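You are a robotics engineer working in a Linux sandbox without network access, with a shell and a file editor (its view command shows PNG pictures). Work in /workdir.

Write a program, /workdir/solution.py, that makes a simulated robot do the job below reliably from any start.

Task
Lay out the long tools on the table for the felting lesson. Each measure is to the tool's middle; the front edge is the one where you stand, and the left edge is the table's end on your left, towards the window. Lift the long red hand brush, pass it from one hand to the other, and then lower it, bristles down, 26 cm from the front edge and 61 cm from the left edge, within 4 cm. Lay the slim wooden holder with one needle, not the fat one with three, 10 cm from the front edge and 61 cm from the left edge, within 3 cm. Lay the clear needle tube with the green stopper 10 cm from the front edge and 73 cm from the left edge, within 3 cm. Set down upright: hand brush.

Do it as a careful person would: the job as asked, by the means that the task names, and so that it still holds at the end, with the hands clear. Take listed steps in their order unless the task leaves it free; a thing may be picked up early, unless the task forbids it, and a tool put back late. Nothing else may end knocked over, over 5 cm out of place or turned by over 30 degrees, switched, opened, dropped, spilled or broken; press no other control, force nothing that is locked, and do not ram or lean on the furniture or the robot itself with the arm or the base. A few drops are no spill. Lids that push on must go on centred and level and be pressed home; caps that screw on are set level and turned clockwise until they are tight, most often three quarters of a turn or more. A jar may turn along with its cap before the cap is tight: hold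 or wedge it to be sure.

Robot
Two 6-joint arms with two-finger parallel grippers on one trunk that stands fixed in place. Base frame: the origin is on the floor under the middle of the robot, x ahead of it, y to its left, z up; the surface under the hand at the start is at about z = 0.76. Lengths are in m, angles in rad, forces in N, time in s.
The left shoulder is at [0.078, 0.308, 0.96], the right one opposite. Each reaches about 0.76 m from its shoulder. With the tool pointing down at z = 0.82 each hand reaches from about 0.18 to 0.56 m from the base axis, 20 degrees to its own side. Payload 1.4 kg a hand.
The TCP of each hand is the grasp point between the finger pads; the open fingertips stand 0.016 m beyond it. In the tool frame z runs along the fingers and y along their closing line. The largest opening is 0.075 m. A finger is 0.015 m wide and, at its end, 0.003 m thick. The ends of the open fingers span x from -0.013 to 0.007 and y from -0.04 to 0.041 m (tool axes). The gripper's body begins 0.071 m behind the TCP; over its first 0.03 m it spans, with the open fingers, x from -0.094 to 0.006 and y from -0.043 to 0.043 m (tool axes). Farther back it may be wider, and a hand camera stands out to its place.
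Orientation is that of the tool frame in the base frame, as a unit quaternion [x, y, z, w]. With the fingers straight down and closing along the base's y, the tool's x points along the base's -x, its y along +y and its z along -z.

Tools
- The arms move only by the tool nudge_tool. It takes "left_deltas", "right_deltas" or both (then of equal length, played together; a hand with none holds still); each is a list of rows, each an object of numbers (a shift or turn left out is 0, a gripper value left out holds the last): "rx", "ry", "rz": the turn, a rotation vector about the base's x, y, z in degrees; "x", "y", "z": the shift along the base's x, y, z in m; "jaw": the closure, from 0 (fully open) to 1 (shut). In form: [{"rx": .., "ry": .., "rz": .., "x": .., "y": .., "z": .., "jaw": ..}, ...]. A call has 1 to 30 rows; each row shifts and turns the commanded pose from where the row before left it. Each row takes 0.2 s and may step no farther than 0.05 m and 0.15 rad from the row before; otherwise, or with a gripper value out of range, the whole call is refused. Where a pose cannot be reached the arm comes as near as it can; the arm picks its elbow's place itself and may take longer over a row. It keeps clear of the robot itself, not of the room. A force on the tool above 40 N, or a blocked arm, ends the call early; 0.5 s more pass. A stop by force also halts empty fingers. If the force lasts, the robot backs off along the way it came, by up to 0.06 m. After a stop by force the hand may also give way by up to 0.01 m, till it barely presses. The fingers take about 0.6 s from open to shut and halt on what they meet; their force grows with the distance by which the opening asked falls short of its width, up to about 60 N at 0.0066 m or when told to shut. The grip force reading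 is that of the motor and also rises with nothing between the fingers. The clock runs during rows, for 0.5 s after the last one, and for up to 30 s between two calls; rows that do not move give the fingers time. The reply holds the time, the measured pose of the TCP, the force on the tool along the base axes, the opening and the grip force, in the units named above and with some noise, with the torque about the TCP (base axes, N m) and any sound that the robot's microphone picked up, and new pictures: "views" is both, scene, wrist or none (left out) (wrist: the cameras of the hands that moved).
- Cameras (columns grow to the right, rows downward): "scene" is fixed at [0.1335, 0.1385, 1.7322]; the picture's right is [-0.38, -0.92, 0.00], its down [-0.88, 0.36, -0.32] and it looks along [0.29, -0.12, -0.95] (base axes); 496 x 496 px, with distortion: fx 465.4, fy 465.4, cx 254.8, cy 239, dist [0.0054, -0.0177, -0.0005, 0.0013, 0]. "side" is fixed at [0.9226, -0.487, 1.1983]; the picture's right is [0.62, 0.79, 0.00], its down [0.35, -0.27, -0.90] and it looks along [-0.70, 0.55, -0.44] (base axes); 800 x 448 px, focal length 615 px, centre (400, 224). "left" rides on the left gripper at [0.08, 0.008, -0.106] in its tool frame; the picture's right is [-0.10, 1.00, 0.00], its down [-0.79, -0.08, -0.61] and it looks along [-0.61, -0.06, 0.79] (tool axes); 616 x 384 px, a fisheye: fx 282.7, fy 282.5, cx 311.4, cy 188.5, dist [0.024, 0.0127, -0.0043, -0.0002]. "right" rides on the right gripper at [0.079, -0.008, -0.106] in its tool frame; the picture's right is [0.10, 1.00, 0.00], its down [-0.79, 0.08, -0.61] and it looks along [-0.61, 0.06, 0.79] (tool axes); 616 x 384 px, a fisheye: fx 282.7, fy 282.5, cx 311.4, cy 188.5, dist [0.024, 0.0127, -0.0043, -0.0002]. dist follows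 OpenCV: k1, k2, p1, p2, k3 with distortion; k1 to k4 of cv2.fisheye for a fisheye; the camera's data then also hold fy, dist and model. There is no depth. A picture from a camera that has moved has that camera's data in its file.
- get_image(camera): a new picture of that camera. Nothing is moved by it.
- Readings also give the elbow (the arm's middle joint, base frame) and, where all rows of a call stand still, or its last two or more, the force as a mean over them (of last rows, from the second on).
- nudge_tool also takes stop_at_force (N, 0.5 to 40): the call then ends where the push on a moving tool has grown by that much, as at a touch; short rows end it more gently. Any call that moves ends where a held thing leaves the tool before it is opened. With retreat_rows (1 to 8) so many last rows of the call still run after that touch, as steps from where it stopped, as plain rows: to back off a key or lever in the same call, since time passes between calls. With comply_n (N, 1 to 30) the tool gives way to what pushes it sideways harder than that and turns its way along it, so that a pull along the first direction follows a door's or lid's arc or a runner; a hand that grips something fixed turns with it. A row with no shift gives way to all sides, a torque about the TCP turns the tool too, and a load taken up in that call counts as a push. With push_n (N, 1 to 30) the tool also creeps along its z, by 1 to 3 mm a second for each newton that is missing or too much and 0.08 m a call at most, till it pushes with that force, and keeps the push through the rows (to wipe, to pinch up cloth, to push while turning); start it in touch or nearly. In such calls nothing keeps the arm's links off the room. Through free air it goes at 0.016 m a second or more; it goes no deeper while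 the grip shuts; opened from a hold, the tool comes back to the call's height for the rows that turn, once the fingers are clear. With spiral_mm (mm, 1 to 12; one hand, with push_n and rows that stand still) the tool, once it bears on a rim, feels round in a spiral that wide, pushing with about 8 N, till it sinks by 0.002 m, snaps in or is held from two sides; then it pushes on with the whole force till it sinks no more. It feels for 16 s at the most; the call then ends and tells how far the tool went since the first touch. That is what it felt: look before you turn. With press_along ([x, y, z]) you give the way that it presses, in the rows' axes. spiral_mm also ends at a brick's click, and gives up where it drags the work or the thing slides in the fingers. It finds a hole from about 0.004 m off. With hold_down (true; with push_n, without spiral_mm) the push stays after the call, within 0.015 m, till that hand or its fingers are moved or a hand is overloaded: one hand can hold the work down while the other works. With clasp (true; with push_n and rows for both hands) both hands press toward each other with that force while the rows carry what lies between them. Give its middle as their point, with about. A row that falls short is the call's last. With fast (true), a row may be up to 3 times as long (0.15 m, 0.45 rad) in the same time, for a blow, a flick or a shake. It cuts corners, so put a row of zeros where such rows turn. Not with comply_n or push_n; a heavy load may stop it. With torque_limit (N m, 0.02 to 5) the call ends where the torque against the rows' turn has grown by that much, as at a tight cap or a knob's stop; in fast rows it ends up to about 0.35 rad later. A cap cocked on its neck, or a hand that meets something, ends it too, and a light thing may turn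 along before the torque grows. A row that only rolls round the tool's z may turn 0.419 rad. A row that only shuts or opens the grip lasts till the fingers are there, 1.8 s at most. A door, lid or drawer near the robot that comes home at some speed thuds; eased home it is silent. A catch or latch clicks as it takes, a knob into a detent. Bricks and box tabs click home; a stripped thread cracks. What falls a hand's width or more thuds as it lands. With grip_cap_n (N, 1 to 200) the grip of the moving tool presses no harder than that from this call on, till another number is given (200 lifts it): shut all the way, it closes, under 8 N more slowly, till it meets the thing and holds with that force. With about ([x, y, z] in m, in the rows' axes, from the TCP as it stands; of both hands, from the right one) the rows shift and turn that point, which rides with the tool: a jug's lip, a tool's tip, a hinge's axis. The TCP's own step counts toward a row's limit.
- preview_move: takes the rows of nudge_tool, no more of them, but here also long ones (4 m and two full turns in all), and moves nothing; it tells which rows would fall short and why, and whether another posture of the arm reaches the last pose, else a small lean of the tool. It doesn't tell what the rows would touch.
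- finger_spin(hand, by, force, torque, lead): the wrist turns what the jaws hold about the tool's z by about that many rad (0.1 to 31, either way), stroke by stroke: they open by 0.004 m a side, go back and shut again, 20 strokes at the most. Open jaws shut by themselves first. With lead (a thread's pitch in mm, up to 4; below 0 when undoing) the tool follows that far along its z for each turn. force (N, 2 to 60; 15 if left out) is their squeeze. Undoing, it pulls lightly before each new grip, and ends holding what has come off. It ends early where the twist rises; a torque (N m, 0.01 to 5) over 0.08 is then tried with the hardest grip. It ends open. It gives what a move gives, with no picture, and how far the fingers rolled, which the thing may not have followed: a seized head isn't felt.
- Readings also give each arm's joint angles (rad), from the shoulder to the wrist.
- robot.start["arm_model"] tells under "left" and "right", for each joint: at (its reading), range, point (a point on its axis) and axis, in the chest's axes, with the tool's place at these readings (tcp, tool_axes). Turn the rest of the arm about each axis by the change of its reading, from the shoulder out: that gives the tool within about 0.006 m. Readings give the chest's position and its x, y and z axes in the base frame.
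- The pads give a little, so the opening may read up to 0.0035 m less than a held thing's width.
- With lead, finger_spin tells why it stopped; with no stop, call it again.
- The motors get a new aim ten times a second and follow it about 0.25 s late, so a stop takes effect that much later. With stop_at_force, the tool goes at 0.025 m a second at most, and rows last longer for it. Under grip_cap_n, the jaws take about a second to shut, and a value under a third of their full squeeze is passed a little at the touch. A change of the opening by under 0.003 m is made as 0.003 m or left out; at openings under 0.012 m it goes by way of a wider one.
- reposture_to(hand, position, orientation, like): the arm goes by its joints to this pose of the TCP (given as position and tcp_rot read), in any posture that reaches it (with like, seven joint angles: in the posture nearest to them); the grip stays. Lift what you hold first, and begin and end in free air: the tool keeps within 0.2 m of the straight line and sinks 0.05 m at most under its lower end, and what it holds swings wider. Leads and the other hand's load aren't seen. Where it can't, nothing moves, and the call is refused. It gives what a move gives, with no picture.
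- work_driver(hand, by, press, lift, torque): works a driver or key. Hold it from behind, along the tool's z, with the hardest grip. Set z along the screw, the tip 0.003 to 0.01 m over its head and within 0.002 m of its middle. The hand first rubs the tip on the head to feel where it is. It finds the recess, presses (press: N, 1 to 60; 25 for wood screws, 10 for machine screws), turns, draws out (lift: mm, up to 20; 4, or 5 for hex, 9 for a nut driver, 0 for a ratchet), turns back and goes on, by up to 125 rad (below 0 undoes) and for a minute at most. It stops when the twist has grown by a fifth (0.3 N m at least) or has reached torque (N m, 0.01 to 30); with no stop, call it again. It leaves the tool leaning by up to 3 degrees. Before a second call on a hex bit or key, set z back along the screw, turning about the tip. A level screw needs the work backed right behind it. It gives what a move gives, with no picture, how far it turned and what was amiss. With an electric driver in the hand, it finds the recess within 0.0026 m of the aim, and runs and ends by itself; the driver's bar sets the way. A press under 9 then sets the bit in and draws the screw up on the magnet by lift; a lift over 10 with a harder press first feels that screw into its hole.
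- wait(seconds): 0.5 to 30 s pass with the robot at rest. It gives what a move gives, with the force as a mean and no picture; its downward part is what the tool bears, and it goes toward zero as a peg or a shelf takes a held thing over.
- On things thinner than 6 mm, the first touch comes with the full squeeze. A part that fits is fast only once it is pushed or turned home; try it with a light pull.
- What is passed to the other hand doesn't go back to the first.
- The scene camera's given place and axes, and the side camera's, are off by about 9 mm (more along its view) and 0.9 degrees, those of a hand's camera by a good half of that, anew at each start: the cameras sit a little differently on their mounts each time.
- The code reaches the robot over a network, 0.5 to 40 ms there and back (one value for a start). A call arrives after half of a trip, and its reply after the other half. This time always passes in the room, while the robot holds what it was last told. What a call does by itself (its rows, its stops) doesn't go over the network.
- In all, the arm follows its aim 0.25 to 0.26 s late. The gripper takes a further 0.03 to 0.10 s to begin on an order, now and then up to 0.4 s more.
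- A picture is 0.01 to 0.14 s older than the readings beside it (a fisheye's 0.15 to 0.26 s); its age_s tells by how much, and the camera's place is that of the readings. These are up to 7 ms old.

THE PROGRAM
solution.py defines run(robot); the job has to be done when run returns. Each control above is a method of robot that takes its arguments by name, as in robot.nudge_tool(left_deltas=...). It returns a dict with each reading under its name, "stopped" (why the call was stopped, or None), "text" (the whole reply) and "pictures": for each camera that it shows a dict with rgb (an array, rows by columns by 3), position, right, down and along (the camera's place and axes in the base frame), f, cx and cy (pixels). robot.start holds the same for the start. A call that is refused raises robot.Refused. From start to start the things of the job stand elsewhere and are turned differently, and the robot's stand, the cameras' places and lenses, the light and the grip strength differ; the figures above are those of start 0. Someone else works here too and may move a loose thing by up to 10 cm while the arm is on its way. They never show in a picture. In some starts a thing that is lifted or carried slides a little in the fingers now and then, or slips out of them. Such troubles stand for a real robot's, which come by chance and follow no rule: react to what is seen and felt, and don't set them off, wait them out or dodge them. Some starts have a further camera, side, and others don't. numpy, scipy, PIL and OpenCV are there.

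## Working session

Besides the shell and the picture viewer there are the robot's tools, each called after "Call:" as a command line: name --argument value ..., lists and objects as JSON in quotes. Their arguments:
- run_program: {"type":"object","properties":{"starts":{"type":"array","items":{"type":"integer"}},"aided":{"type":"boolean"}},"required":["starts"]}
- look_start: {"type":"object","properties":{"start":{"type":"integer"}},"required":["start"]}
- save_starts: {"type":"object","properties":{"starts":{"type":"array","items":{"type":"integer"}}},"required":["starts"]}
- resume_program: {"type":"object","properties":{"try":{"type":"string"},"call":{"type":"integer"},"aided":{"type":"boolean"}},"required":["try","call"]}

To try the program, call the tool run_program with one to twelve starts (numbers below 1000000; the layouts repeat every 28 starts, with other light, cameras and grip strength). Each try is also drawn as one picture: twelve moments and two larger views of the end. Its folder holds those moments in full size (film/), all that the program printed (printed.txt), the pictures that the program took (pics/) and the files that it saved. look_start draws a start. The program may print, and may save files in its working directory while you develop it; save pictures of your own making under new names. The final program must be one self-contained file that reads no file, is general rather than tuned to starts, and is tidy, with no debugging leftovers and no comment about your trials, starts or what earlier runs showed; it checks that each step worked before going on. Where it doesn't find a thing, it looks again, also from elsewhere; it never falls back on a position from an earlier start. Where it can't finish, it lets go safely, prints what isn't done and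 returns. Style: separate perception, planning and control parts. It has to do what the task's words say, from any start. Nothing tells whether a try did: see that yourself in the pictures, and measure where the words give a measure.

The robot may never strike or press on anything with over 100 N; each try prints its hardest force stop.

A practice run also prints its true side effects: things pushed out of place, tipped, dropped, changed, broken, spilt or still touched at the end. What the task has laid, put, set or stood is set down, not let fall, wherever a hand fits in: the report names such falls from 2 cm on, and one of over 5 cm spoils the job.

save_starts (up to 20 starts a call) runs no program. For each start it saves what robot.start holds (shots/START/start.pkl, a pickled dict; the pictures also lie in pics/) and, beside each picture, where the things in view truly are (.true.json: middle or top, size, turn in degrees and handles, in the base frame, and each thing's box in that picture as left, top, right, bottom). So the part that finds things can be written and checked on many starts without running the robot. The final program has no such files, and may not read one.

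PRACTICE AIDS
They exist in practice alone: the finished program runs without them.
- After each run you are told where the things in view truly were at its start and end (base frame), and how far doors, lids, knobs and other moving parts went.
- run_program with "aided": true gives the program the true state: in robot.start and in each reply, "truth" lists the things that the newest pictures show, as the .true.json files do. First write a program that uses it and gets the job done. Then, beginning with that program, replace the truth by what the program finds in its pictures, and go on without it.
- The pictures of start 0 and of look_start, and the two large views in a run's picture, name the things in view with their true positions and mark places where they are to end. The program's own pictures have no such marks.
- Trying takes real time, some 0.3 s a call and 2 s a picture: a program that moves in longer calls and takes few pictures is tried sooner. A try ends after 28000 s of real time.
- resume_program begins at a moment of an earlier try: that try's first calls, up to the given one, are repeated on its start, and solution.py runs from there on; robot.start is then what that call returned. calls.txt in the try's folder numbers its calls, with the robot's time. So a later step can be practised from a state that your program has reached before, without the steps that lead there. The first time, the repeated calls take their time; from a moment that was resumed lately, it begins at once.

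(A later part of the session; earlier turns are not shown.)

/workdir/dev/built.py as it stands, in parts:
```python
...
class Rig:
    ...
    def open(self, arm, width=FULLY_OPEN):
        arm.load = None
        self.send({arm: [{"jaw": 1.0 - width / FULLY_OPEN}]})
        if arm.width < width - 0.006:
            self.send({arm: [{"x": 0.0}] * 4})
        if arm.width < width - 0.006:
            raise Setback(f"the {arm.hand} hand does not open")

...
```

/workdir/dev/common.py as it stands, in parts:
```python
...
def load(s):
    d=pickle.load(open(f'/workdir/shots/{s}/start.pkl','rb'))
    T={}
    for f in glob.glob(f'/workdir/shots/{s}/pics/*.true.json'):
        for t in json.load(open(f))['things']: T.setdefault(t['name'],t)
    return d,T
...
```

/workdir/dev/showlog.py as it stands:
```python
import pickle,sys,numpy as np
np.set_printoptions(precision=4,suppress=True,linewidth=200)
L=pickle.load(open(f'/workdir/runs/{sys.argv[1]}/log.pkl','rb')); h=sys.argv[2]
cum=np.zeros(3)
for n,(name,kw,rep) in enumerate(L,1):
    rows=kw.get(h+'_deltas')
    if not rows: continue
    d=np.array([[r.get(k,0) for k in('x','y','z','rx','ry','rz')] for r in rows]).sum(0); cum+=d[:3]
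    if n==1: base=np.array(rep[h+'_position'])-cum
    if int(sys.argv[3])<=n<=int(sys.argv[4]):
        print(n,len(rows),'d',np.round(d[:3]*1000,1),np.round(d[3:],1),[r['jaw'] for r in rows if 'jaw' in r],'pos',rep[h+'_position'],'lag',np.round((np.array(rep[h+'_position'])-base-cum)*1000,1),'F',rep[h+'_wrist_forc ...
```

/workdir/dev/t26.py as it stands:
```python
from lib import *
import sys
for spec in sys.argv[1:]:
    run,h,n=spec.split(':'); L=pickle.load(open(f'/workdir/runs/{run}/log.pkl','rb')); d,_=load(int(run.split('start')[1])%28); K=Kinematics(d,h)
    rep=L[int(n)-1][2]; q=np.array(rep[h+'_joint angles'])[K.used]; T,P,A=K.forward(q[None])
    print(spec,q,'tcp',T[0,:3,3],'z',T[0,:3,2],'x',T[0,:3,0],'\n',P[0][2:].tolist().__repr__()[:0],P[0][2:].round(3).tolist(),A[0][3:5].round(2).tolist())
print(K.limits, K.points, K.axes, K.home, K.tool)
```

```bash
cd /workdir/dev; awk '/^\[ (79|8[0-8]) /' ../runs/019_start7/dev.txt | cut -c1-200; python t26.py 019_start7:left:80 019_start7:left:83 019_start7:left:85 019_start7:left:154 019_start7:left:157 019_start9:left:71 019_start9:left:74 019_start9:left:115 017_start7:left:57 | head -18; python showlog.py 019_start7 left 46 49 | cut -c1-250
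```

```text
[ 80  160.0]   lowered left [0.498 0.037 0.821] h170 l-30 b85 [-0.7 -2.8  2.3] [ 0.3  0.5 -0.5] lag [ 0.1 -1.4  5.3] [-0.2 -0.8 -0.5] [0.3, 0.8, -1.8]
[ 83  163.8]   moved left [0.469 0.12  0.831] h177 l-22 b85 15mm 4.2deg w0.0748 SHORT
[ 86  176.0]   moved left [0.27 0.46 1.  ] h-0 l2 b0 4mm 0.7deg w0.075 
[ 88  177.0]   look left [0.272 0.456 0.998] h2 l4 b-1 err [ 0.8 -1.1  1.4] [-1.5 -2.1  1.2] (np.int64(132), 132) 
[ 88  177.0]   look right [ 0.268 -0.411  0.998] h-0 l3 b1 err [ 3.5 -5.1 -1.2] [ 0.9 -4.7 -1.2] (np.int64(143), 143) 
[ 88  177.0]   find hand brush [ 0.472 -0.086  0.83 ] y-149.3 p4.2 r-179.9  TRUE(88) [ 0.472 -0.086  0.795] y-149.0 t175 z[0.743, 0.847]
[ 88  177.0] PICK_UP right hand brush 
019_start7:left:80 [ 0.356  1.049  2.176 -1.538  0.71  -1.71 ] tcp [0.497 0.033 0.823] z [ 0.342 -0.937 -0.076] x [0.939 0.339 0.051] 
  [[0.293, 0.213, 1.091], [0.33, 0.199, 0.842], [0.403, 0.172, 0.873], [0.411, 0.141, 0.831]] [[0.35, 0.94, 0.0], [0.11, -0.04, 0.99]]
019_start7:left:83 [ 0.138  0.984  2.389 -1.56   0.487 -1.775] tcp [0.467 0.115 0.817] z [ 0.328 -0.938 -0.112] x [ 0.943  0.331 -0.011] 
  [[0.298, 0.267, 1.106], [0.3, 0.267, 0.854], [0.38, 0.255, 0.875], [0.383, 0.224, 0.832]] [[0.14, 0.99, 0.0], [0.24, -0.03, 0.97]]
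019_start7:left:85 [-0.166  0.126  2.096  0.173  0.956 -1.237] tcp [0.497 0.31  0.94 ] z [ 0.642 -0.477 -0.6  ] x [ 0.     0.783 -0.623] 
  [[0.113, 0.309, 1.222], [0.341, 0.347, 1.121], [0.419, 0.36, 1.094], [0.413, 0.338, 1.046]] [[-0.17, 0.99, -0.0], [0.72, 0.12, 0.68]]
019_start7:left:154 [ 0.935  1.131  1.922 -1.429  2.679 -1.463] tcp [0.462 0.039 0.823] z [ 0.985  0.173 -0.024] x [-0.174  0.983 -0.06 ] 
  [[0.214, 0.092, 1.072], [0.262, 0.026, 0.834], [0.307, -0.035, 0.869], [0.341, -0.027, 0.829]] [[0.8, 0.59, -0.0], [0.03, -0.04, 1.0]]
019_start7:left:157 [ 1.066  1.098  2.039 -1.497  2.805 -1.461] tcp [0.405 0.03  0.825] z [ 0.986  0.168 -0.023] x [-0.169  0.985 -0.044] 
  [[0.183, 0.077, 1.08], [0.213, 0.023, 0.835], [0.25, -0.044, 0.87], [0.283, -0.036, 0.83]] [[0.88, 0.48, -0.0], [0.03, -0.06, 1.0]]
019_start9:left:71 [ 1.105  1.227  1.632 -1.25   2.625 -1.443] tcp [ 0.439 -0.083  0.821] z [ 0.999 -0.051 -0.019] x [ 0.049  0.994 -0.095] 
  [[0.181, 0.06, 1.049], [0.237, -0.053, 0.831], [0.271, -0.12, 0.867], [0.306, -0.12, 0.827]] [[0.89, 0.45, -0.0], [0.02, -0.03, 1.0]]
019_start9:left:74 [ 1.152  1.206  1.689 -1.319  2.672 -1.447] tcp [ 0.415 -0.084  0.825] z [ 0.999 -0.051 -0.002] x [ 0.05   0.992 -0.119] 
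  [[0.168, 0.056, 1.054], [0.217, -0.052, 0.831], [0.247, -0.119, 0.87], [0.282, -0.121, 0.831]] [[0.91, 0.41, -0.0], [0.0, -0.0, 1.0]]
019_start9:left:115 [ 1.068  1.093  2.035 -1.477  2.569 -1.464] tcp [ 0.417 -0.011  0.823] z [ 0.997 -0.068 -0.043] x [ 0.067  0.997 -0.039] 
  [[0.183, 0.077, 1.082], [0.213, 0.021, 0.837], [0.25, -0.046, 0.871], [0.284, -0.046, 0.83]] [[0.88, 0.48, 0.0], [0.04, -0.07, 1.0]]
017_start7:left:57 [ 1.15   0.787  2.311 -1.04   2.702 -1.108] tcp [0.362 0.035 0.836] z [ 0.98   0.026 -0.199] x [-0.03   0.999 -0.015] 
  [[0.145, 0.111, 1.146], [0.173, 0.046, 0.904], [0.208, -0.03, 0.905], [0.235, -0.012, 0.863]] [[0.91, 0.41, -0.0], [0.19, -0.43, 0.88]]
46 1 d [-0.1  0.2 -2. ] [0.1 0.1 0.1] [] pos [0.3055, 0.374, 0.7791] lag [ 1.1 -1.4  4.1] F [-0.5, -0.3, 3.3] w 0.0746 0.1 92.1 [] 
47 3 d [0. 0. 0.] [0. 0. 0.] [1.0] pos [0.3044, 0.3746, 0.7786] lag [ 0.  -0.8  3.6] F [-0.9, -0.2, 2.0] w 0.0217 50.3 93.6 [] 
48 30 d [   5.  -165.4   60.4] [ 1.1 -5.  42.7] [] pos [0.3041, 0.2139, 0.8799] lag [-5.2  3.9 44.5] F [-2.3, 1.6, -0.6] w 0.0 36.7 99.1 [] stopped in row 25 (left hand): the held thing left the tool; the commanded pose is now the measured one
49 1 d [0 0 0] [0 0 0] [0.8666666666666667] pos [0.3038, 0.214, 0.8799] lag [-5.5  4.  44.5] F [-0.2, 1.0, 0.1] w 0.01 0.0 100.0 [] 
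```

```bash
cd /workdir; sed -n 76,88p runs/019_start7/calls.txt | cut -c1-160; cat > solution.py <<'E'
import pickle
def run(robot):
    L=pickle.load(open('/workdir/runs/019_start7/log.pkl','rb'))
    def look(tag):
        r=robot.get_image(camera='scene')
        print(tag,[(t['centre'],t['yaw'],t['tilt']) for t in r['truth'] if t['name']=='hand brush'],r.get('left_position'),r.get('left_width'))
    look('start')
    for i in range(78,85):
        name,kw,rep=L[i]
        r=getattr(robot,name)(**kw)
        print(i+1,len(kw['left_deltas']),kw['left_deltas'][0].get('jaw'),r['left_position'],r['left_width'],r['left_wrist_force'])
        look(i+1)
E
```

```text
76 156.0 s nudge_tool
77 157.2 s nudge_tool
78 158.1 s nudge_tool
79 159.1 s nudge_tool
80 160.0 s nudge_tool
81 160.9 s nudge_tool
82 162.1 s nudge_tool
83 163.8 s nudge_tool
84 164.6 s nudge_tool
85 171.1 s nudge_tool
86 176.0 s nudge_tool
87 177.0 s nudge_tool
88 178.5 s get_image
```

Call:
resume_program --try "019_start7" --call 78 --aided true

```text
start 7: the program ran to its end; ended at 172 s after 15 calls; force stops 0; side effects: brush tipped; picture: runs/020_start7/film.png
truly, at the start (base frame, m): hand brush middle [0.405, 0.274, 0.799], turned -36.0 degrees; craft table top [0.73, -0.1, 0.76], turned -90.0 degrees; slim wooden needle holder middle [0.33, -0.21, 0.766], turned 0.0 degrees; spare needle tube middle [0.426, -0.201, 0.769], turned -90.0 degrees; needle tube stopper middle [0.38, -0.201, 0.769], turned -90.0 degrees; needle peg middle [0.329, -0.254, 0.766], turned 0.0 degrees; spare felting needle middle [0.428, -0.199, 0.764], turned -90.0 degrees; spare felting needle middle [0.428, -0.201, 0.765], turned -89.0 degrees; short felting needle middle [0.33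, -0.275, 0.766], turned 0.0 degrees; punch cap middle [0.589, -0.227, 0.775], turned -85.0 degrees; clear needle guard middle [0.618, -0.045, 0.786], slid to -0.0 (shut 0.0, open 0.022); wooden holder handle middle [0.613, -0.199, 0.773], turned -90.0 degrees; guard lock collar middle [0.626, -0.055, 0.786], turned to -0.0 degrees (shut 0.0, open 60.0); seven-needle felting punch middle [0.644, -0.081, 0.786], turned 36.0 degrees; wooden three-needle holder middle [0.645, -0.199, 0.773], turned -90.0 degrees; holder needle middle [0.68, -0.198, 0.778], turned -90.0 degrees
truly, at the end (base frame, m): hand brush middle [0.47, -0.085, 0.795], turned -150.0 degrees; craft table top [0.73, -0.1, 0.76], turned -90.0 degrees; slim wooden needle holder middle [0.33, -0.21, 0.766], turned 0.0 degrees; spare needle tube middle [0.426, -0.201, 0.769], turned -90.0 degrees; lilac wool tuft middle [0.567, 0.4, 0.771]; yellow wool tuft middle [0.621, 0.33, 0.769]; kitchen scale tare button middle [0.564, 0.485, 0.779], slid to -0.0 (shut 0.0, open 0.002); brown wool tuft middle [0.691, 0.367, 0.771]; short felting needle middle [0.33, -0.275, 0.766], turned 0.0 degrees; needle peg middle [0.329, -0.254, 0.766], turned 0.0 degrees; kitchen scale middle [0.65, 0.54, 0.769], turned -90.0 degrees; needle tube stopper middle [0.38, -0.201, 0.769], turned -90.0 degrees; spare felting needle middle [0.428, -0.201, 0.765], turned -89.0 degrees; spare felting needle middle [0.428, -0.199, 0.764], turned -90.0 degrees; clear needle guard middle [0.618, -0.045, 0.786], slid to -0.0 (shut 0.0, open 0.022); guard lock collar middle [0.626, -0.055, 0.786], turned to -0.0 degrees (shut 0.0, open 60.0)
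truly, parts that move: clear needle guard slides from 0 (shut) to 22 (open) mm: -0 at the start, -0 to -0 on the way, -0 at the end; guard lock collar turns from 0 (shut) to 60 (open) degrees: -0 at the start, -0 to -0 on the way, -0 at the end; kitchen scale tare button slides from 0 (shut) to 2 (open) mm: -0 at the start, -0 to -0 on the way, -0 at the end
start [([0.427, 0.0, 0.799], -151.0, 5)] None None
79 2 None [0.4976, 0.0346, 0.8232] 0.0217 [-2.5, 1.7, 2.9]
79 [([0.427, -0.001, 0.799], -151.0, 5)] None None
80 2 None [0.4974, 0.0329, 0.8234] 0.0217 [1.1, 0.2, 0.8]
80 [([0.427, -0.001, 0.799], -151.0, 5)] None None
81 1 0.6439999999999999 [0.4975, 0.0332, 0.8233] 0.0266 [0.1, 0.6, 0.7]
81 [([0.47, -0.085, 0.795], -150.0, 175)] None None
82 1 0.0 [0.498, 0.0333, 0.8238] 0.0746 [-0.6, 1.2, 0.5]
82 [([0.47, -0.085, 0.795], -150.0, 175)] None None
83 6 None [0.4664, 0.1153, 0.8167] 0.0746 [2.1, -2.1, 0.2]
83 [([0.47, -0.085, 0.795], -150.0, 175)] None None
84 1 0.0 [0.4661, 0.1155, 0.8167] 0.0748 [2.1, -1.6, -0.8]
84 [([0.47, -0.085, 0.795], -150.0, 175)] None None
85 30 None [0.4978, 0.3118, 0.9412] 0.075 [-4.3, -1.6, -2.9]
85 [([0.47, -0.085, 0.795], -150.0, 175)] None None
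```

View /workdir/runs/020_start7/film.png

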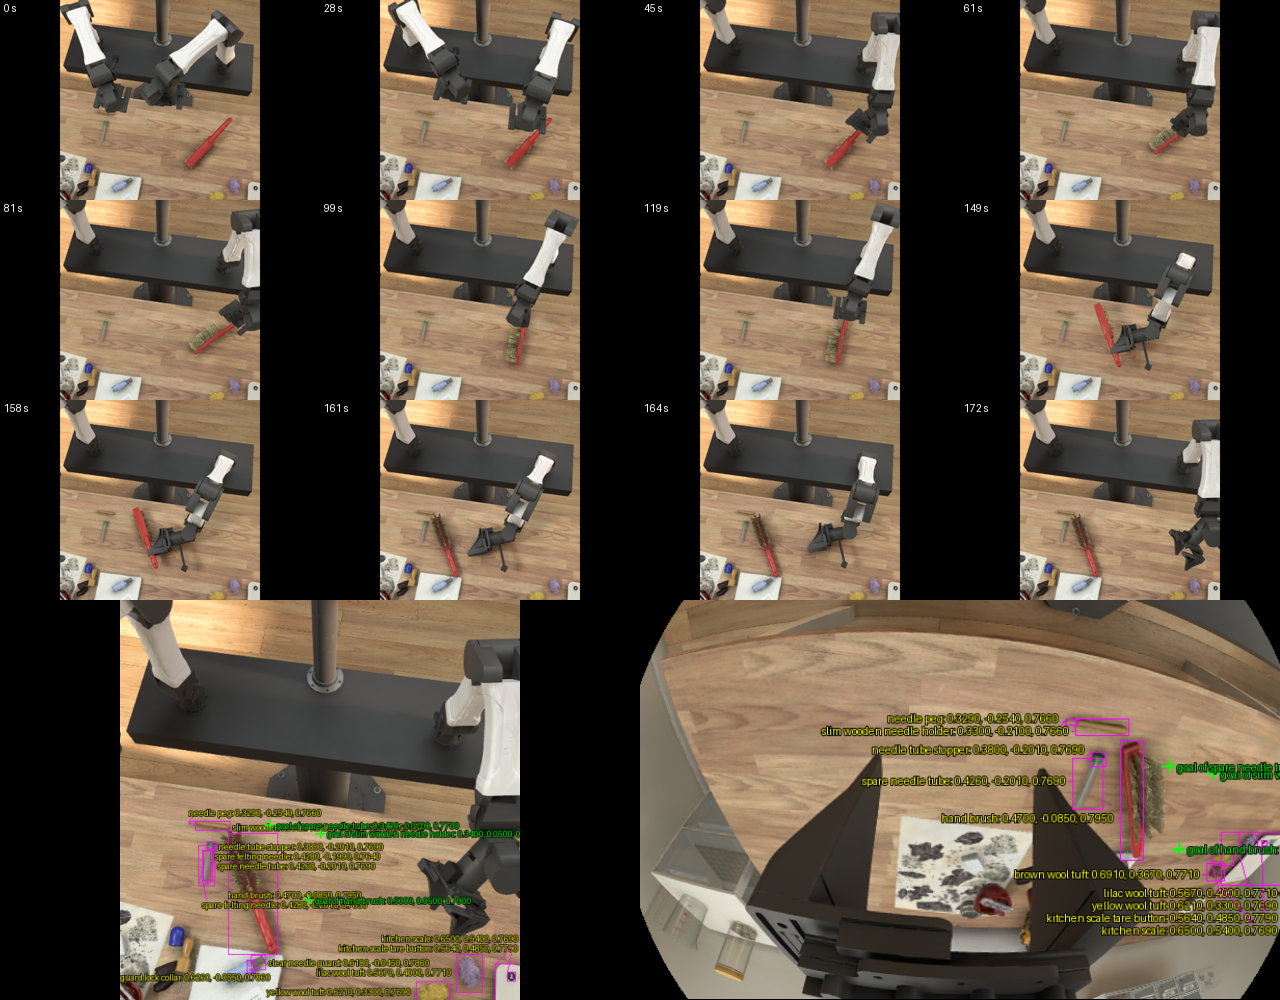

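```bash
cd /workdir; ls runs/020_start7/film runs/020_start7/pics | head -50; cd dev; python showlog.py 019_start7 left 70 82 | cut -c1-200; python - <<'E'
import pickle
L=pickle.load(open('/workdir/runs/019_start7/log.pkl','rb'))
for i in (8,70):
    print([t for t in L[i][2]['truth'] if t['name']=='hand brush'])
for i in range(72,82): print(i+1,L[i][2]['left_moment'])
E
```

```text
runs/020_start7/film:
00_0s.png
01_28s.png
02_45s.png
03_61s.png
04_81s.png
05_99s.png
06_119s.png
07_149s.png
08_158s.png
09_161s.png
10_164s.png
11_172s.png

runs/020_start7/pics:
099_scene.json
099_scene.png
101_scene.json
101_scene.png
103_scene.json
103_scene.png
105_scene.json
105_scene.png
107_scene.json
107_scene.png
109_scene.json
109_scene.png
111_scene.json
111_scene.png
113_scene.json
113_scene.png
70 2 d [0. 0. 0.] [0. 0. 0.] [] pos [0.4934, 0.0456, 0.8637] lag [-7.4  6.5 33. ] F [-1.5, 0.8, 0.6] w 0.0217 49.9 149.8 [] 
72 4 d [  3.9  -9.8 -27.2] [-1.6 -5.4  0.6] [] pos [0.4976, 0.0365, 0.8363] lag [-7.2  7.2 32.8] F [-1.4, 0.5, 2.2] w 0.0217 50.2 153.0 [] 
73 1 d [-0.4 -0.7 -1.4] [0.  0.5 0.6] [] pos [0.4977, 0.0352, 0.8361] lag [-6.7  6.6 34. ] F [1.6, 0.2, -1.6] w 0.0217 49.5 153.8 [] 
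74 1 d [-0.5  0.7 -0.8] [-0.1  0.6  0. ] [] pos [0.4977, 0.0352, 0.836] lag [-6.2  5.9 34.7] F [1.1, -0.2, -3.7] w 0.0217 49.7 154.5 [] 
75 1 d [-0.4  0.6  0.6] [ 0.1 -0.2 -0.1] [] pos [0.4975, 0.0353, 0.8358] lag [-6.   5.4 33.9] F [-0.8, 1.2, -0.9] w 0.0217 50.1 155.3 [] 
76 1 d [-0.2  0.5  0.8] [ 0.1 -0.2  0. ] [] pos [0.4976, 0.0355, 0.8359] lag [-5.7  5.1 33.2] F [-0.5, -0.1, -0.7] w 0.0217 50.2 156.0 [] 
77 3 d [ -1.    0.6 -18.9] [0.7 1.4 0. ] [] pos [0.4958, 0.0359, 0.8221] lag [-6.5  4.9 38.2] F [-0.9, 1.1, 0.6] w 0.0217 50.1 157.2 [] 
78 2 d [ 0.2  0.1 -7.6] [ 0.2  0.5 -0. ] [] pos [0.4968, 0.034, 0.8228] lag [-5.7  2.9 46.6] F [0.2, 0.6, 3.5] w 0.0217 49.7 158.1 [] 
79 2 d [-0.1  0.8 -6.1] [0.2 0.6 0.2] [] pos [0.4972, 0.0341, 0.8229] lag [-5.2  2.1 52.8] F [-1.6, 0.6, 3.5] w 0.0217 49.8 159.1 [] 
80 2 d [-0.4 -1.6  3.5] [ 0.2 -0.9  0.1] [] pos [0.4968, 0.0329, 0.8234] lag [-5.2  2.5 49.8] F [0.3, 0.8, -1.8] w 0.0217 49.9 160.0 [] 
81 1 d [0 0 0] [0 0 0] [0.6439999999999999] pos [0.4978, 0.0336, 0.8233] lag [-4.2  3.2 49.7] F [-0.4, 0.9, -0.2] w 0.0266 0.0 160.9 [] 
82 1 d [0 0 0] [0 0 0] [0.0] pos [0.4979, 0.034, 0.8238] lag [-4.1  3.6 50.2] F [0.3, -0.1, 1.7] w 0.075 0.1 162.1 [] 
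[{'name': 'hand brush', 'centre': [0.405, 0.274, 0.799], 'size': [0.284, 0.036, 0.078], 'yaw': -36.0, 'tilt': 0, 'foot_top_z': [0.76, 0.838], 'handles': [[0.336, 0.324, 0.823]]}]
[{'name': 'hand brush', 'centre': [0.422, 0.012, 0.846], 'size': [0.284, 0.036, 0.078], 'yaw': -150.0, 'tilt': 10, 'foot_top_z': [0.794, 0.898], 'handles': [[0.499, 0.051, 0.863]]}]
73 [0.16, -0.14, -0.07]
74 [0.08, -0.32, -0.03]
75 [0.14, -0.23, 0.0]
76 [0.11, -0.21, -0.02]
77 [0.12, -0.21, 0.04]
78 [0.16, -0.1, -0.03]
79 [0.06, -0.01, 0.02]
80 [0.03, 0.16, -0.05]
81 [0.0, -0.04, -0.04]
82 [-0.05, -0.02, -0.04]
```

```bash
cd /workdir; cat > solution.py <<'E'
import pickle, numpy as np
def run(robot):
    L=pickle.load(open('/workdir/runs/019_start7/log.pkl','rb'))
    def look(tag):
        r=robot.get_image(camera='scene')
        print(tag,[(t['centre'],t['yaw'],t['tilt'],t['handles']) for t in r['truth'] if t['name']=='hand brush'])
    for i in range(78,80):
        name,kw,rep=L[i]
        r=getattr(robot,name)(**kw)
    look('start')
    for cap in (15,7,3,1):
        r=robot.nudge_tool(left_deltas=[{'jaw':1.0},{'x':0.0},{'x':0.0}],grip_cap_n=cap)
        print(r['left_width'],r['left_finger_force'],r['left_position'],r['left_moment']); look(cap)
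    r=robot.nudge_tool(left_deltas=[{'jaw':0.644}]); look('open')
E
```

```text
(no output)
```

Call:
resume_program --try "019_start7" --call 78 --aided true

```text
start 7: the program ran to its end; ended at 166 s after 13 calls; force stops 0; side effects: brush tipped; picture: runs/021_start7/film.png
truly, at the start (base frame, m): hand brush middle [0.405, 0.274, 0.799], turned -36.0 degrees; craft table top [0.73, -0.1, 0.76], turned -90.0 degrees; slim wooden needle holder middle [0.33, -0.21, 0.766], turned 0.0 degrees; spare needle tube middle [0.426, -0.201, 0.769], turned -90.0 degrees; needle tube stopper middle [0.38, -0.201, 0.769], turned -90.0 degrees; needle peg middle [0.329, -0.254, 0.766], turned 0.0 degrees; spare felting needle middle [0.428, -0.199, 0.764], turned -90.0 degrees; spare felting needle middle [0.428, -0.201, 0.765], turned -89.0 degrees; short felting needle middle [0.33, -0.275, 0.766], turned 0.0 degrees; punch cap middle [0.589, -0.227, 0.775], turned -85.0 degrees; clear needle guard middle [0.618, -0.045, 0.786], slid to -0.0 (shut 0.0, open 0.022); wooden holder handle middle [0.613, -0.199, 0.773], turned -90.0 degrees; guard lock collar middle [0.626, -0.055, 0.786], turned to -0.0 degrees (shut 0.0, open 60.0); seven-needle felting punch middle [0.644, -0.081, 0.786], turned 36.0 degrees; wooden three-needle holder middle [0.645, -0.199, 0.773], turned -90.0 degrees; holder needle middle [0.68, -0.198, 0.778], turned -90.0 degrees
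truly, at the end (base frame, m): hand brush middle [0.47, -0.086, 0.796], turned -150.0 degrees; craft table top [0.73, -0.1, 0.76], turned -90.0 degrees; slim wooden needle holder middle [0.33, -0.21, 0.766], turned 0.0 degrees; spare needle tube middle [0.426, -0.201, 0.769], turned -90.0 degrees; clear needle guard middle [0.618, -0.045, 0.786], slid to -0.0 (shut 0.0, open 0.022); guard lock collar middle [0.626, -0.055, 0.786], turned to -0.0 degrees (shut 0.0, open 60.0); seven-needle felting punch middle [0.644, -0.081, 0.786], turned 36.0 degrees; felting pad middle [0.683, -0.084, 0.766]; square shade card middle [0.724, -0.038, 0.772], its own corners [[0.661, -0.036, 0.772], [0.726, -0.1, 0.772], [0.786, -0.04, 0.772], [0.722, 0.024, 0.772]], 100% lying open; spare felting needle middle [0.428, -0.199, 0.764], turned -90.0 degrees; spare felting needle middle [0.428, -0.201, 0.765], turned -89.0 degrees; wooden holder handle middle [0.613, -0.199, 0.773], turned -90.0 degrees; needle tube stopper middle [0.38, -0.201, 0.769], turned -90.0 degrees; short felting needle middle [0.33, -0.275, 0.766], turned 0.0 degrees; punch cap middle [0.589, -0.227, 0.775], turned -85.0 degrees; wooden three-needle holder middle [0.645, -0.199, 0.773], turned -90.0 degrees
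truly, parts that move: clear needle guard slides from 0 (shut) to 22 (open) mm: -0 at the start, -0 to -0 on the way, -0 at the end; guard lock collar turns from 0 (shut) to 60 (open) degrees: -0 at the start, -0 to -0 on the way, -0 at the end
start [([0.427, -0.001, 0.799], -151.0, 5, [[0.502, 0.039, 0.823]])]
0.022 16.2 [0.4972, 0.0331, 0.8233] [-0.01, 0.02, -0.07]
15 [([0.427, -0.001, 0.799], -151.0, 5, [[0.502, 0.039, 0.823]])]
0.0221 5.5 [0.4973, 0.0332, 0.8233] [-0.02, 0.02, -0.1]
7 [([0.427, -0.001, 0.799], -151.0, 4, [[0.502, 0.039, 0.823]])]
0.0221 5.7 [0.4973, 0.0332, 0.8233] [-0.01, 0.02, -0.1]
3 [([0.427, -0.001, 0.799], -151.0, 4, [[0.502, 0.039, 0.823]])]
0.0221 5.2 [0.4974, 0.0332, 0.8233] [0.03, 0.04, -0.07]
1 [([0.427, -0.001, 0.799], -151.0, 4, [[0.503, 0.039, 0.823]])]
open [([0.47, -0.086, 0.796], -150.0, 175, [[0.546, -0.042, 0.78]])]
```

```bash
cd /workdir; grep -n "lowered\|shut\|rest " runs/014_start100/dev.txt | head -8 | cut -c1-190; grep -h "measured" runs/017_start[1257]/dev.txt runs/019_start[0256]/dev.txt runs/019_start10/dev.txt | grep -E "b-?8[0-9]" | sed 's/  */ /g' | cut -c1-210
```

```text
24:[ 21   49.9]   lowered right [0.43  0.042 0.813] h85 l29 b-0 [ 0.5  0.7 -0.5] [ 0.2 -0.3 -0.1] lag [2.8 0.9 6.9] [ 0.8 -0.8 -0.1] [2.6, 1.5, 2.0]
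25:[ 22   51.2]   shut right 0.0357 59.2 [0.074 0.    0.052] h180 l29 b0
39:[ 31   70.0]   shut left 0.0217 58.8 [-0.055  0.     0.064] h-0 l36 b0
47:[ 36   80.9]   rest [0.551 0.041 0.76 ] y-80.2 p0.0 r0.0 hand [0.542 0.094 0.826] h-80 l37 b-2
54:[ 46   93.8]   lowered left [0.542 0.095 0.824] h-80 l37 b-2 [-0.7  0.5  1.3] [0.1 0.2 0. ] lag [-1.7  0.4  0. ] [0.  0.2 0. ] [-5.5, 1.1, -0.7]
69:[ 62  124.3]   lowered right [ 0.38  -0.216  0.777] h-90 l10 b0 [-2.8 -0.5 -1.1] [0.1 0.7 0.1] lag [-0.6  1.1  2.1] [-0.2  0.2  0.2] [1.3, 0.7, 0.8]
70:[ 63  127.3]   shut right 0.0092 36.0 [-0.002  0.     0.01 ] h-0 l10 b0
72:[ 63  127.3]   rest [0.391 0.041 0.766] y-0.2 p0.0 r0.0 hand [0.389 0.041 0.776] h-0 l10 b0
[ 65 141.5] measured [ 0.479 -0.06 0.801] y-0.0 p2.2 r-9.1 grip [-0.047 -0.002 0.059] h-110 l-88 b87 mid [ 0.48 -0.054 0.839] TRUE(65) [ 0.48 -0.054 0.84 ] y0.0 t8 z[0.795, 0.885]
[ 50 113.8] measured [ 0.458 -0.018 0.816] y91.4 p-0.6 r13.4 grip [-0.031 -0.001 0.06 ] h-71 l131 b85 mid [ 0.467 -0.018 0.854] TRUE(50) [ 0.465 -0.017 0.855] y91.0 t13 z[0.812, 0.898]
[ 90 196.6] measured [ 0.475 -0.017 0.824] y30.2 p0.4 r-11.8 grip [-0.031 -0.002 0.058] h-104 l-83 b87 mid [ 0.471 -0.01 0.862] TRUE(90) [ 0.47 -0.01 0.862] y30.0 t11 z[0.82, 0.905]
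[179 340.5] measured [ 0.478 -0.017 0.82 ] y29.1 p1.3 r-9.1 grip [-0.039 -0.001 0.06 ] h-85 l-51 b87 mid [ 0.476 -0.011 0.858] TRUE(179) [ 0.475 -0.011 0.859] y29.0 t9 z[0.815, 0.903]
[247 448.1] measured [ 0.47 -0. 0.812] y64.2 p-0.1 r9.2 grip [-0.047 0. 0.06 ] h99 l-77 b-86 mid [ 0.476 -0.003 0.851] TRUE(247) [ 0.475 -0.003 0.851] y64.0 t9 z[0.809, 0.892]
[ 65 142.9] measured [0.439 0.153 0.82 ] y-178.8 p-4.7 r-12.5 grip [-0.025 -0.009 0.057] h53 l149 b-84 mid [0.443 0.145 0.858] TRUE(65) [0.443 0.139 0.86 ] y-177.0 t10 z[0.806, 0.914]
[ 75 163.4] measured [0.472 0.18 0.841] y120.2 p0.8 r-85.9 grip [-0.031 0. 0.058] h87 l115 b-85 mid [0.438 0.161 0.844] TRUE(75) [0.438 0.163 0.844] y120.0 t87 z[0.822, 0.866]
[109 221.6] measured [0.436 0.152 0.816] y-178.8 p-5.0 r-11.3 grip [-0.025 -0.012 0.061] h65 l137 b-84 mid [0.44 0.145 0.854] TRUE(109) [0.44 0.139 0.856] y-176.0 t10 z[0.8, 0.911]
[ 47 104.3] measured [ 0.433 -0.001 0.806] y-57.2 p2.1 r-3.0 grip [-0.043 -0.001 0.061] h-45 l-17 b85 mid [ 0.436 -0.002 0.845] TRUE(47) [ 0.436 -0.003 0.845] y-57.0 t6 z[0.799, 0.891]
[150 277.2] measured [0.431 0.018 0.812] y-0.6 p-2.8 r13.1 grip [-0.039 0.002 0.06 ] h104 l-94 b-83 mid [0.429 0.01 0.85 ] TRUE(150) [0.43 0.009 0.85 ] y-1.0 t13 z[0.802, 0.898]
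[ 50 112.3] measured [0.456 0.051 0.813] y1.7 p0.1 r6.9 grip [-0.033 0.003 0.06 ] h110 l-85 b-86 mid [0.456 0.046 0.852] TRUE(50) [0.457 0.039 0.854] y2.0 t6 z[0.813, 0.894]
[ 91 186.6] measured [ 0.458 -0.016 0.821] y150.6 p-4.6 r10.7 grip [-0.039 0.002 0.059] h-52 l137 b85 mid [ 0.464 -0.011 0.859] TRUE(91) [ 0.462 -0.01 0.859] y151.0 t8 z[0.808, 0.91]
[ 77 154.5] measured [0.49 0.157 0.814] y-180.0 p-2.3 r-8.8 grip [-0.06 -0.001 0.062] h34 l-179 b-86 mid [0.491 0.151 0.852] TRUE(77) [0.492 0.135 0.857] y-178.0 t4 z[0.81, 0.905]
[115 218.2] measured [0.487 0.006 0.796] y2.7 p-0.8 r-6.0 grip [-0.045 -0.002 0.06 ] h-109 l-95 b86 mid [0.486 0.01 0.835] TRUE(115) [0.486 0.012 0.836] y3.0 t5 z[0.791, 0.88]
[111 228.4] measured [0.492 0.04 0.8 ] y-173.7 p-1.6 r-3.3 grip [-0.071 -0.001 0.063] h91 l109 b-86 mid [0.493 0.038 0.839] TRUE(111) [0.492 0.039 0.839] y-174.0 t3 z[0.796, 0.883]
```

```bash
cd /workdir; cat > solution.py <<'E'
import numpy as np
def run(robot):
    def look(tag):
        r=robot.get_image(camera='scene')
        t=[t for t in r['truth'] if t['name']=='hand brush'][0]
        print(tag,t['centre'],t['yaw'],t['tilt'],t['foot_top_z']); return t
    t=look('start'); a=np.array([np.cos(np.radians(t['yaw'])),np.sin(np.radians(t['yaw'])),0])
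    def roll(deg,dz):
        r=robot.nudge_tool(left_deltas=[{'z':0.012},{'x':0.0}])
        robot.nudge_tool(left_deltas=[dict(rx=a[0]*deg/3,ry=a[1]*deg/3)]*3)
        robot.nudge_tool(left_deltas=[{'z':-0.006},{'z':-0.006+dz},{'x':0.0}])
    for deg in (4,7,10,13,16):
        roll(deg,0.0); look(f'held {deg}')
        robot.nudge_tool(left_deltas=[{'jaw':0.0},{'x':0.0},{'x':0.0}]); t=look('free')
        robot.nudge_tool(left_deltas=[dict(rx=-a[0]*deg/3,ry=-a[1]*deg/3)]*3)
        if t['tilt']>3: break
        robot.nudge_tool(left_deltas=[{'jaw':1.0},{'x':0.0},{'x':0.0}])
E
```

```text
(no output)
```

Call:
resume_program --try "014_start100" --call 46 --aided true

```text
start 100: the program ran to its end; ended at 116 s after 24 calls; force stops 0; side effects: brush tipped; picture: runs/022_start100/film.png
truly, at the start (base frame, m): hand brush middle [0.437, 0.12, 0.799], turned -95.0 degrees; craft table top [0.78, -0.1, 0.76], turned -90.0 degrees; slim wooden needle holder middle [0.38, -0.21, 0.766], turned 0.0 degrees; spare needle tube middle [0.476, -0.201, 0.769], turned -90.0 degrees; needle tube stopper middle [0.43, -0.201, 0.769], turned -90.0 degrees; needle peg middle [0.379, -0.254, 0.766], turned 0.0 degrees; spare felting needle middle [0.478, -0.199, 0.764], turned -90.0 degrees; spare felting needle middle [0.478, -0.201, 0.765], turned -89.0 degrees; punch cap middle [0.639, -0.227, 0.775], turned -85.0 degrees; wooden holder handle middle [0.663, -0.199, 0.773], turned -90.0 degrees; clear needle guard middle [0.668, -0.045, 0.786], slid to -0.0 (shut 0.0, open 0.022); kitchen scale tare button middle [0.614, 0.485, 0.779], slid to -0.0 (shut 0.0, open 0.002); guard lock collar middle [0.676, -0.055, 0.786], turned to -0.0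 degrees (shut 0.0, open 60.0); tool drawer middle [0.499, 0.32, 0.664], slid to 0.0 (shut 0.0, open 0.3); lilac wool tuft middle [0.617, 0.4, 0.771]; wooden three-needle holder middle [0.695, -0.199, 0.773], turned -90.0 degrees
truly, at the end (base frame, m): hand brush middle [0.578, 0.059, 0.777], turned -70.0 degrees; craft table top [0.78, -0.1, 0.76], turned -90.0 degrees; slim wooden needle holder middle [0.38, -0.21, 0.766], turned 0.0 degrees; spare needle tube middle [0.476, -0.201, 0.769], turned -90.0 degrees; clear needle guard middle [0.668, -0.045, 0.786], slid to -0.0 (shut 0.0, open 0.022); guard lock collar middle [0.676, -0.055, 0.786], turned to -0.0 degrees (shut 0.0, open 60.0); seven-needle felting punch middle [0.694, -0.081, 0.786], turned 36.0 degrees; yellow wool tuft middle [0.671, 0.33, 0.769]; felting pad middle [0.733, -0.084, 0.766]; square shade card middle [0.774, -0.038, 0.772], its own corners [[0.712, -0.036, 0.772], [0.776, -0.1, 0.772], [0.836, -0.04, 0.772], [0.772, 0.024, 0.772]], 100% lying open; tool drawer middle [0.499, 0.32, 0.664], slid to 0.0 (shut 0.0, open 0.3); needle peg middle [0.379, -0.254, 0.766], turned 0.0 degrees; lilac wool tuft middle [0.617, 0.4, 0.771]; spare felting needle middle [0.478, -0.199, 0.764], turned -90.0 degrees; spare felting needle middle [0.478, -0.201, 0.765], turned -89.0 degrees; wooden holder handle middle [0.663, -0.199, 0.773], turned -90.0 degrees
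truly, parts that move: clear needle guard slides from 0 (shut) to 22 (open) mm: -0 at the start, -0 to -0 on the way, -0 at the end; kitchen scale tare button slides from 0 (shut) to 2 (open) mm: -0 at the start, -0 to -0 on the way, -0 at the end; guard lock collar turns from 0 (shut) to 60 (open) degrees: -0 at the start, -0 to -0 on the way, -0 at the end; tool drawer slides from 0 (shut) to 300 (open) mm: 0 at the start, 0 to 0 on the way, 0 at the end
start [0.551, 0.045, 0.799] -80.0 4 [0.758, 0.84]
held 4 [0.553, 0.047, 0.799] -79.0 1 [0.759, 0.839]
free [0.55, 0.046, 0.799] -79.0 0 [0.76, 0.838]
held 7 [0.555, 0.05, 0.799] -80.0 4 [0.759, 0.839]
free [0.556, 0.05, 0.799] -80.0 0 [0.76, 0.838]
held 10 [0.56, 0.053, 0.799] -79.0 7 [0.757, 0.841]
free [0.578, 0.059, 0.777] -70.0 79 [0.746, 0.809]
```

```bash
cd /workdir; sed -n 47,60p runs/014_start100/dev.txt | sed 's/  */ /g' | cut -c1-230; cd dev; python showlog.py 014_start100 left 39 49 | cut -c1-170; for d in ../runs/01[234]_start*; do grep -B12 -m2 "lowered" $d/dev.txt | grep measured | tail -1 | sed 's/  */ /g' | awk '{print $0}' | cut -c1-200; done | sed 's/grip.*TRUE/TRUE/'
```

```text
[ 36 80.9] rest [0.551 0.041 0.76 ] y-80.2 p0.0 r0.0 hand [0.542 0.094 0.826] h-80 l37 b-2
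[ 37 84.3] moved left [0.542 0.094 0.881] h-80 l37 b-2 11mm 3.1deg w0.0217 SHORT
[ 39 85.3] look left [0.534 0.102 0.876] h-79 l34 b-2 err [-4.7 -9.4 -0.3] [ 1.5 -4. 0.8] (np.int64(132), 134) 
[ 39 85.3] look right [ 0.274 -0.403 0.995] h1 l2 b1 err [ 1.7 -1. -4.3] [ 0.1 -5.1 0.3] (np.int64(151), 152) 
[ 39 85.3] expected [0.542 0.051 0.807] y-80.0 p2.9 r-0.8 grip [-0.054 -0. 0.066] h0 l37 b-2
[ 39 85.3] measured [0.543 0.05 0.807] y-80.0 p2.7 r-0.3 grip [-0.056 0. 0.067] h0 l37 b-2 mid [0.544 0.048 0.846] TRUE(39) [0.545 0.043 0.847] y-80.0 t4 z[0.801, 0.892]
[ 40 88.2] settled left [0.542 0.095 0.844] h-80 l37 b-2 [ 0.5 -1.2 -0.5] [ 0.3 -0. -0.4] lag [-4.3 6.9 -5.7] [2.9 1.1 0.2]
[ 46 93.8] lowered left [0.542 0.095 0.824] h-80 l37 b-2 [-0.7 0.5 1.3] [0.1 0.2 0. ] lag [-1.7 0.4 0. ] [0. 0.2 0. ] [-5.5, 1.1, -0.7]
[ 49 97.7] moved left [0.535 0.149 0.898] h-80 l37 b-2 9mm 1.3deg w0.0457 
[ 52 99.6] look left [0.533 0.149 0.892] h-80 l36 b-3 err [-4.4 -9.3 -0.7] [ 1.7 -3.8 0.6] (np.int64(137), 138) 
[ 52 99.6] look right [ 0.273 -0.404 0.995] h1 l2 b1 err [ 1.7 -1. -4.3] [ 0.1 -5.1 0.3] (np.int64(140), 142) 
[ 52 99.6] find hand brush [0.548 0.04 0.759] y-81.4 p0.3 r0.0 TRUE(52) [0.55 0.035 0.799] y-81.0 t0 z[0.76, 0.838]
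[ 52 99.6] SEE_TO slim needle holder
[ 52 99.6] PICK_UP right slim needle holder 
40 5 d [  7.5  -6.2 -32.4] [-2.6 -0.7 -0.3] [] pos [0.5471, 0.1034, 0.8436] lag [-4.1  6.6 -2.6] F [0.8, 0.1, -0.5] w 0.0217 59.0 88.2 [] 
41 2 d [ -0.5   1.2 -12.5] [-0.3  0.   0.4] [] pos [0.5465, 0.1028, 0.8314] lag [-4.2  4.7 -2.3] F [6.0, -2.7, -1.5] w 0.0217 59.0 89.2 [] 
42 1 d [ 0.   0.7 -3. ] [ 0.1  0.1 -0. ] [] pos [0.5463, 0.1043, 0.828] lag [-4.4  5.5 -2.7] F [6.4, -0.7, -1.0] w 0.0217 58.9 89.9 [] 
43 1 d [ 0.1  0.1 -3. ] [ 0.1  0.1 -0.1] [] pos [0.546, 0.1053, 0.8262] lag [-4.9  6.4 -1.5] F [4.1, -1.5, -0.5] w 0.0217 59.2 90.7 [] 
44 1 d [ 0.2 -0.3 -2.1] [ 0.1 -0.  -0.1] [] pos [0.5469, 0.105, 0.8257] lag [-4.2  6.3  0.2] F [-2.3, 0.3, 1.0] w 0.0217 59.2 91.4 [] 
45 1 d [-0.1 -0.1 -2. ] [ 0.1  0.1 -0.1] [] pos [0.5476, 0.1047, 0.8254] lag [-3.3  6.2  1.9] F [-2.6, 0.7, 0.4] w 0.0217 59.0 92.2 [] 
46 5 d [-3.5  6.5 -1.2] [2.7 0.8 0.4] [] pos [0.5459, 0.1051, 0.8254] lag [-1.5  0.1  3.1] F [-5.5, 1.1, -0.7] w 0.0217 59.7 93.8 [] 
47 1 d [0 0 0] [0 0 0] [0.6439999999999999] pos [0.5466, 0.1049, 0.8273] lag [-0.8 -0.1  5. ] F [-3.7, 0.5, -0.5] w 0.0267 0.0 95.0 [] 
48 1 d [0 0 0] [0 0 0] [0.3866666666666666] pos [0.5468, 0.1047, 0.8256] lag [-0.6 -0.3  3.3] F [-8.6, 0.6, 0.1] w 0.0457 0.1 95.9 [] 
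49 6 d [-8.1 53.6 72.4] [-0.3  0.   0.1] [] pos [0.5364, 0.1588, 0.8896] lag [-2.9  0.2 -5.1] F [7.2, -1.5, -0.6] w 0.0457 0.1 97.7 [] 
[ 41 94.2] measured [ 0.584 -0.005 0.772] y-110.3 p-3.3 r-1.9 TRUE(41) [ 0.586 -0.007 0.811] y-110.0 t3 z[0.764, 0.858]
[ 47 101.7] measured [0.59 0.038 0.788] y59.9 p1.7 r0.9 TRUE(47) [0.589 0.038 0.826] y60.0 t2 z[0.784, 0.869]
[ 43 101.5] measured [0.483 0.036 0.775] y80.1 p3.4 r2.7 TRUE(43) [0.486 0.036 0.814] y81.0 t4 z[0.768, 0.86]
[ 41 98.0] measured [0.588 0.048 0.794] y-69.9 p1.4 r-0.4 TRUE(41) [0.587 0.044 0.833] y-70.0 t2 z[0.791, 0.875]
[ 40 93.7] measured [ 0.539 -0.007 0.807] y80.4 p2.4 r1.9 TRUE(40) [ 0.54 -0.005 0.846] y80.0 t2 z[0.802, 0.89]
[ 44 99.4] measured [0.538 0.104 0.798] y89.2 p-0.9 r2.5 TRUE(44) [0.539 0.105 0.836] y89.0 t4 z[0.793, 0.879]
[ 41 95.0] measured [0.538 0.051 0.804] y99.3 p-1.3 r1.0 TRUE(41) [0.537 0.052 0.843] y99.0 t2 z[0.8, 0.885]
[ 40 96.8] measured [0.539 0.096 0.808] y-99.8 p-1.8 r-1.5 TRUE(40) [0.54 0.096 0.847] y-100.0 t2 z[0.804, 0.89]
[ 43 96.2] measured [0.54 0.049 0.811] y-80.7 p2.7 r0.3 TRUE(43) [0.54 0.045 0.849] y-81.0 t2 z[0.805, 0.894]
[ 44 98.3] measured [0.592 0.064 0.807] y-80.2 p2.5 r0.7 TRUE(44) [0.589 0.066 0.845] y-80.0 t2 z[0.8, 0.889]
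[ 39 93.4] measured [0.591 0.053 0.812] y109.8 p-0.9 r-0.6 TRUE(39) [0.588 0.055 0.851] y110.0 t1 z[0.809, 0.892]
[ 44 98.2] measured [0.539 0.001 0.806] y99.7 p-1.4 r0.5 TRUE(44) [0.54 0.001 0.846] y100.0 t1 z[0.804, 0.888]
[ 50 101.4] measured [0.542 0.052 0.81 ] y89.5 p-1.1 r0.4 TRUE(50) [0.541 0.053 0.85 ] y90.0 t2 z[0.808, 0.892]
[ 45 99.8] measured [0.496 0.049 0.817] y-99.4 p-0.2 r-0.4 TRUE(45) [0.496 0.05 0.854] y-100.0 t1 z[0.815, 0.893]
[ 40 97.7] measured [0.539 0.04 0.802] y69.6 p3.2 r2.8 TRUE(40) [0.54 0.042 0.841] y69.0 t4 z[0.794, 0.888]
[ 40 94.2] measured [0.54 0.002 0.807] y99.1 p-1.8 r-0.3 TRUE(40) [0.539 0.001 0.846] y99.0 t2 z[0.803, 0.89]
[ 39 85.3] measured [0.543 0.05 0.807] y-80.0 p2.7 r-0.3 TRUE(39) [0.545 0.043 0.847] y-80.0 t4 z[0.801, 0.892]
[ 31 67.8] measured [0.451 0.085 0.813] y120.6 p-1.6 r1.7 TRUE(31) [0.45 0.082 0.852] y121.0 t2 z[0.809, 0.895]
[ 42 87.8] measured [0.587 0.062 0.807] y-70.6 p3.1 r0.3 TRUE(42) [0.586 0.061 0.846] y-71.0 t3 z[0.8, 0.892]
[ 39 82.8] measured [0.538 0.047 0.807] y-99.5 p-1.4 r-2.4 TRUE(39) [0.538 0.049 0.846] y-99.0 t3 z[0.804, 0.889]
[ 41 86.3] measured [0.537 0.042 0.808] y-99.1 p-2.3 r-2.6 TRUE(41) [0.54 0.04 0.847] y-100.0 t2 z[0.804, 0.891]
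[ 46 106.9] measured [ 0.538 -0.006 0.809] y79.8 p2.7 r1.2 TRUE(46) [ 0.538 -0.001 0.848] y80.0 t3 z[0.802, 0.893]
[ 42 83.6] measured [0.54 0.002 0.808] y-80.3 p2.3 r0.0 TRUE(42) [ 0.539 -0.004 0.847] y-80.0 t2 z[0.804, 0.89]
[ 40 90.3] measured [0.538 0.049 0.803] y-99.3 p-3.9 r-1.2 TRUE(40) [0.539 0.052 0.841] y-100.0 t4 z[0.792, 0.891]
```

```bash
cd /workdir/dev; cat > t27.py <<'E'
import re,glob,numpy as np,sys
R=[]
for f in sorted(sum([glob.glob(f'/workdir/runs/{p}*/dev.txt') for p in sys.argv[1:]],[])):
    for l in open(f):
        m=re.search(r'^\[\s*(\d+).*measured.* p(\S+) r(\S+) grip.* h(\S+) l(\S+) b(\S+) mid.*TRUE\((\d+)\).* t(\d+) ',l)
        if m and m[1]==m[7]:
            p,r,h,le,b,t=map(float,[m[2],m[3],m[4],m[5],m[6],m[8]])
            if abs(b)<20 and abs(r)<20: R.append((p,r,1 if abs(h)<90 else -1,b,t))
p,r,s,b,t=np.array(R).T
for name,sel in (('handle',s>0),('head',s<0)):
  print(name,sel.sum(),'b',b[sel].mean(),b[sel].std())
  for k in (-1,-.5,0,.5,.75,1,1.5):
    e=(np.hypot(p,r+k*s*b)-t)[sel]; print('  ',k,e.mean().round(2),np.sqrt((e**2).mean()).round(2),np.abs(e).max().round(1))
E
python t27.py 012 013 014 017 019
```

```text
handle 73 b -0.1917808219178082 0.821917808219178
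   -1 0.7 1.26 3.7
   -0.5 0.57 1.1 2.9
   0 0.48 0.98 2.3
   0.5 0.44 0.88 2.2
   0.75 0.43 0.84 2.1
   1 0.44 0.82 2.1
   1.5 0.49 0.82 2.1
head 73 b -0.2465753424657534 0.8879840477064029
   -1 0.32 1.03 3.0
   -0.5 0.12 0.82 2.1
   0 -0.03 0.69 1.5
   0.5 -0.11 0.64 1.8
   0.75 -0.12 0.62 2.0
   1 -0.1 0.63 2.3
   1.5 -0.03 0.73 2.7
```

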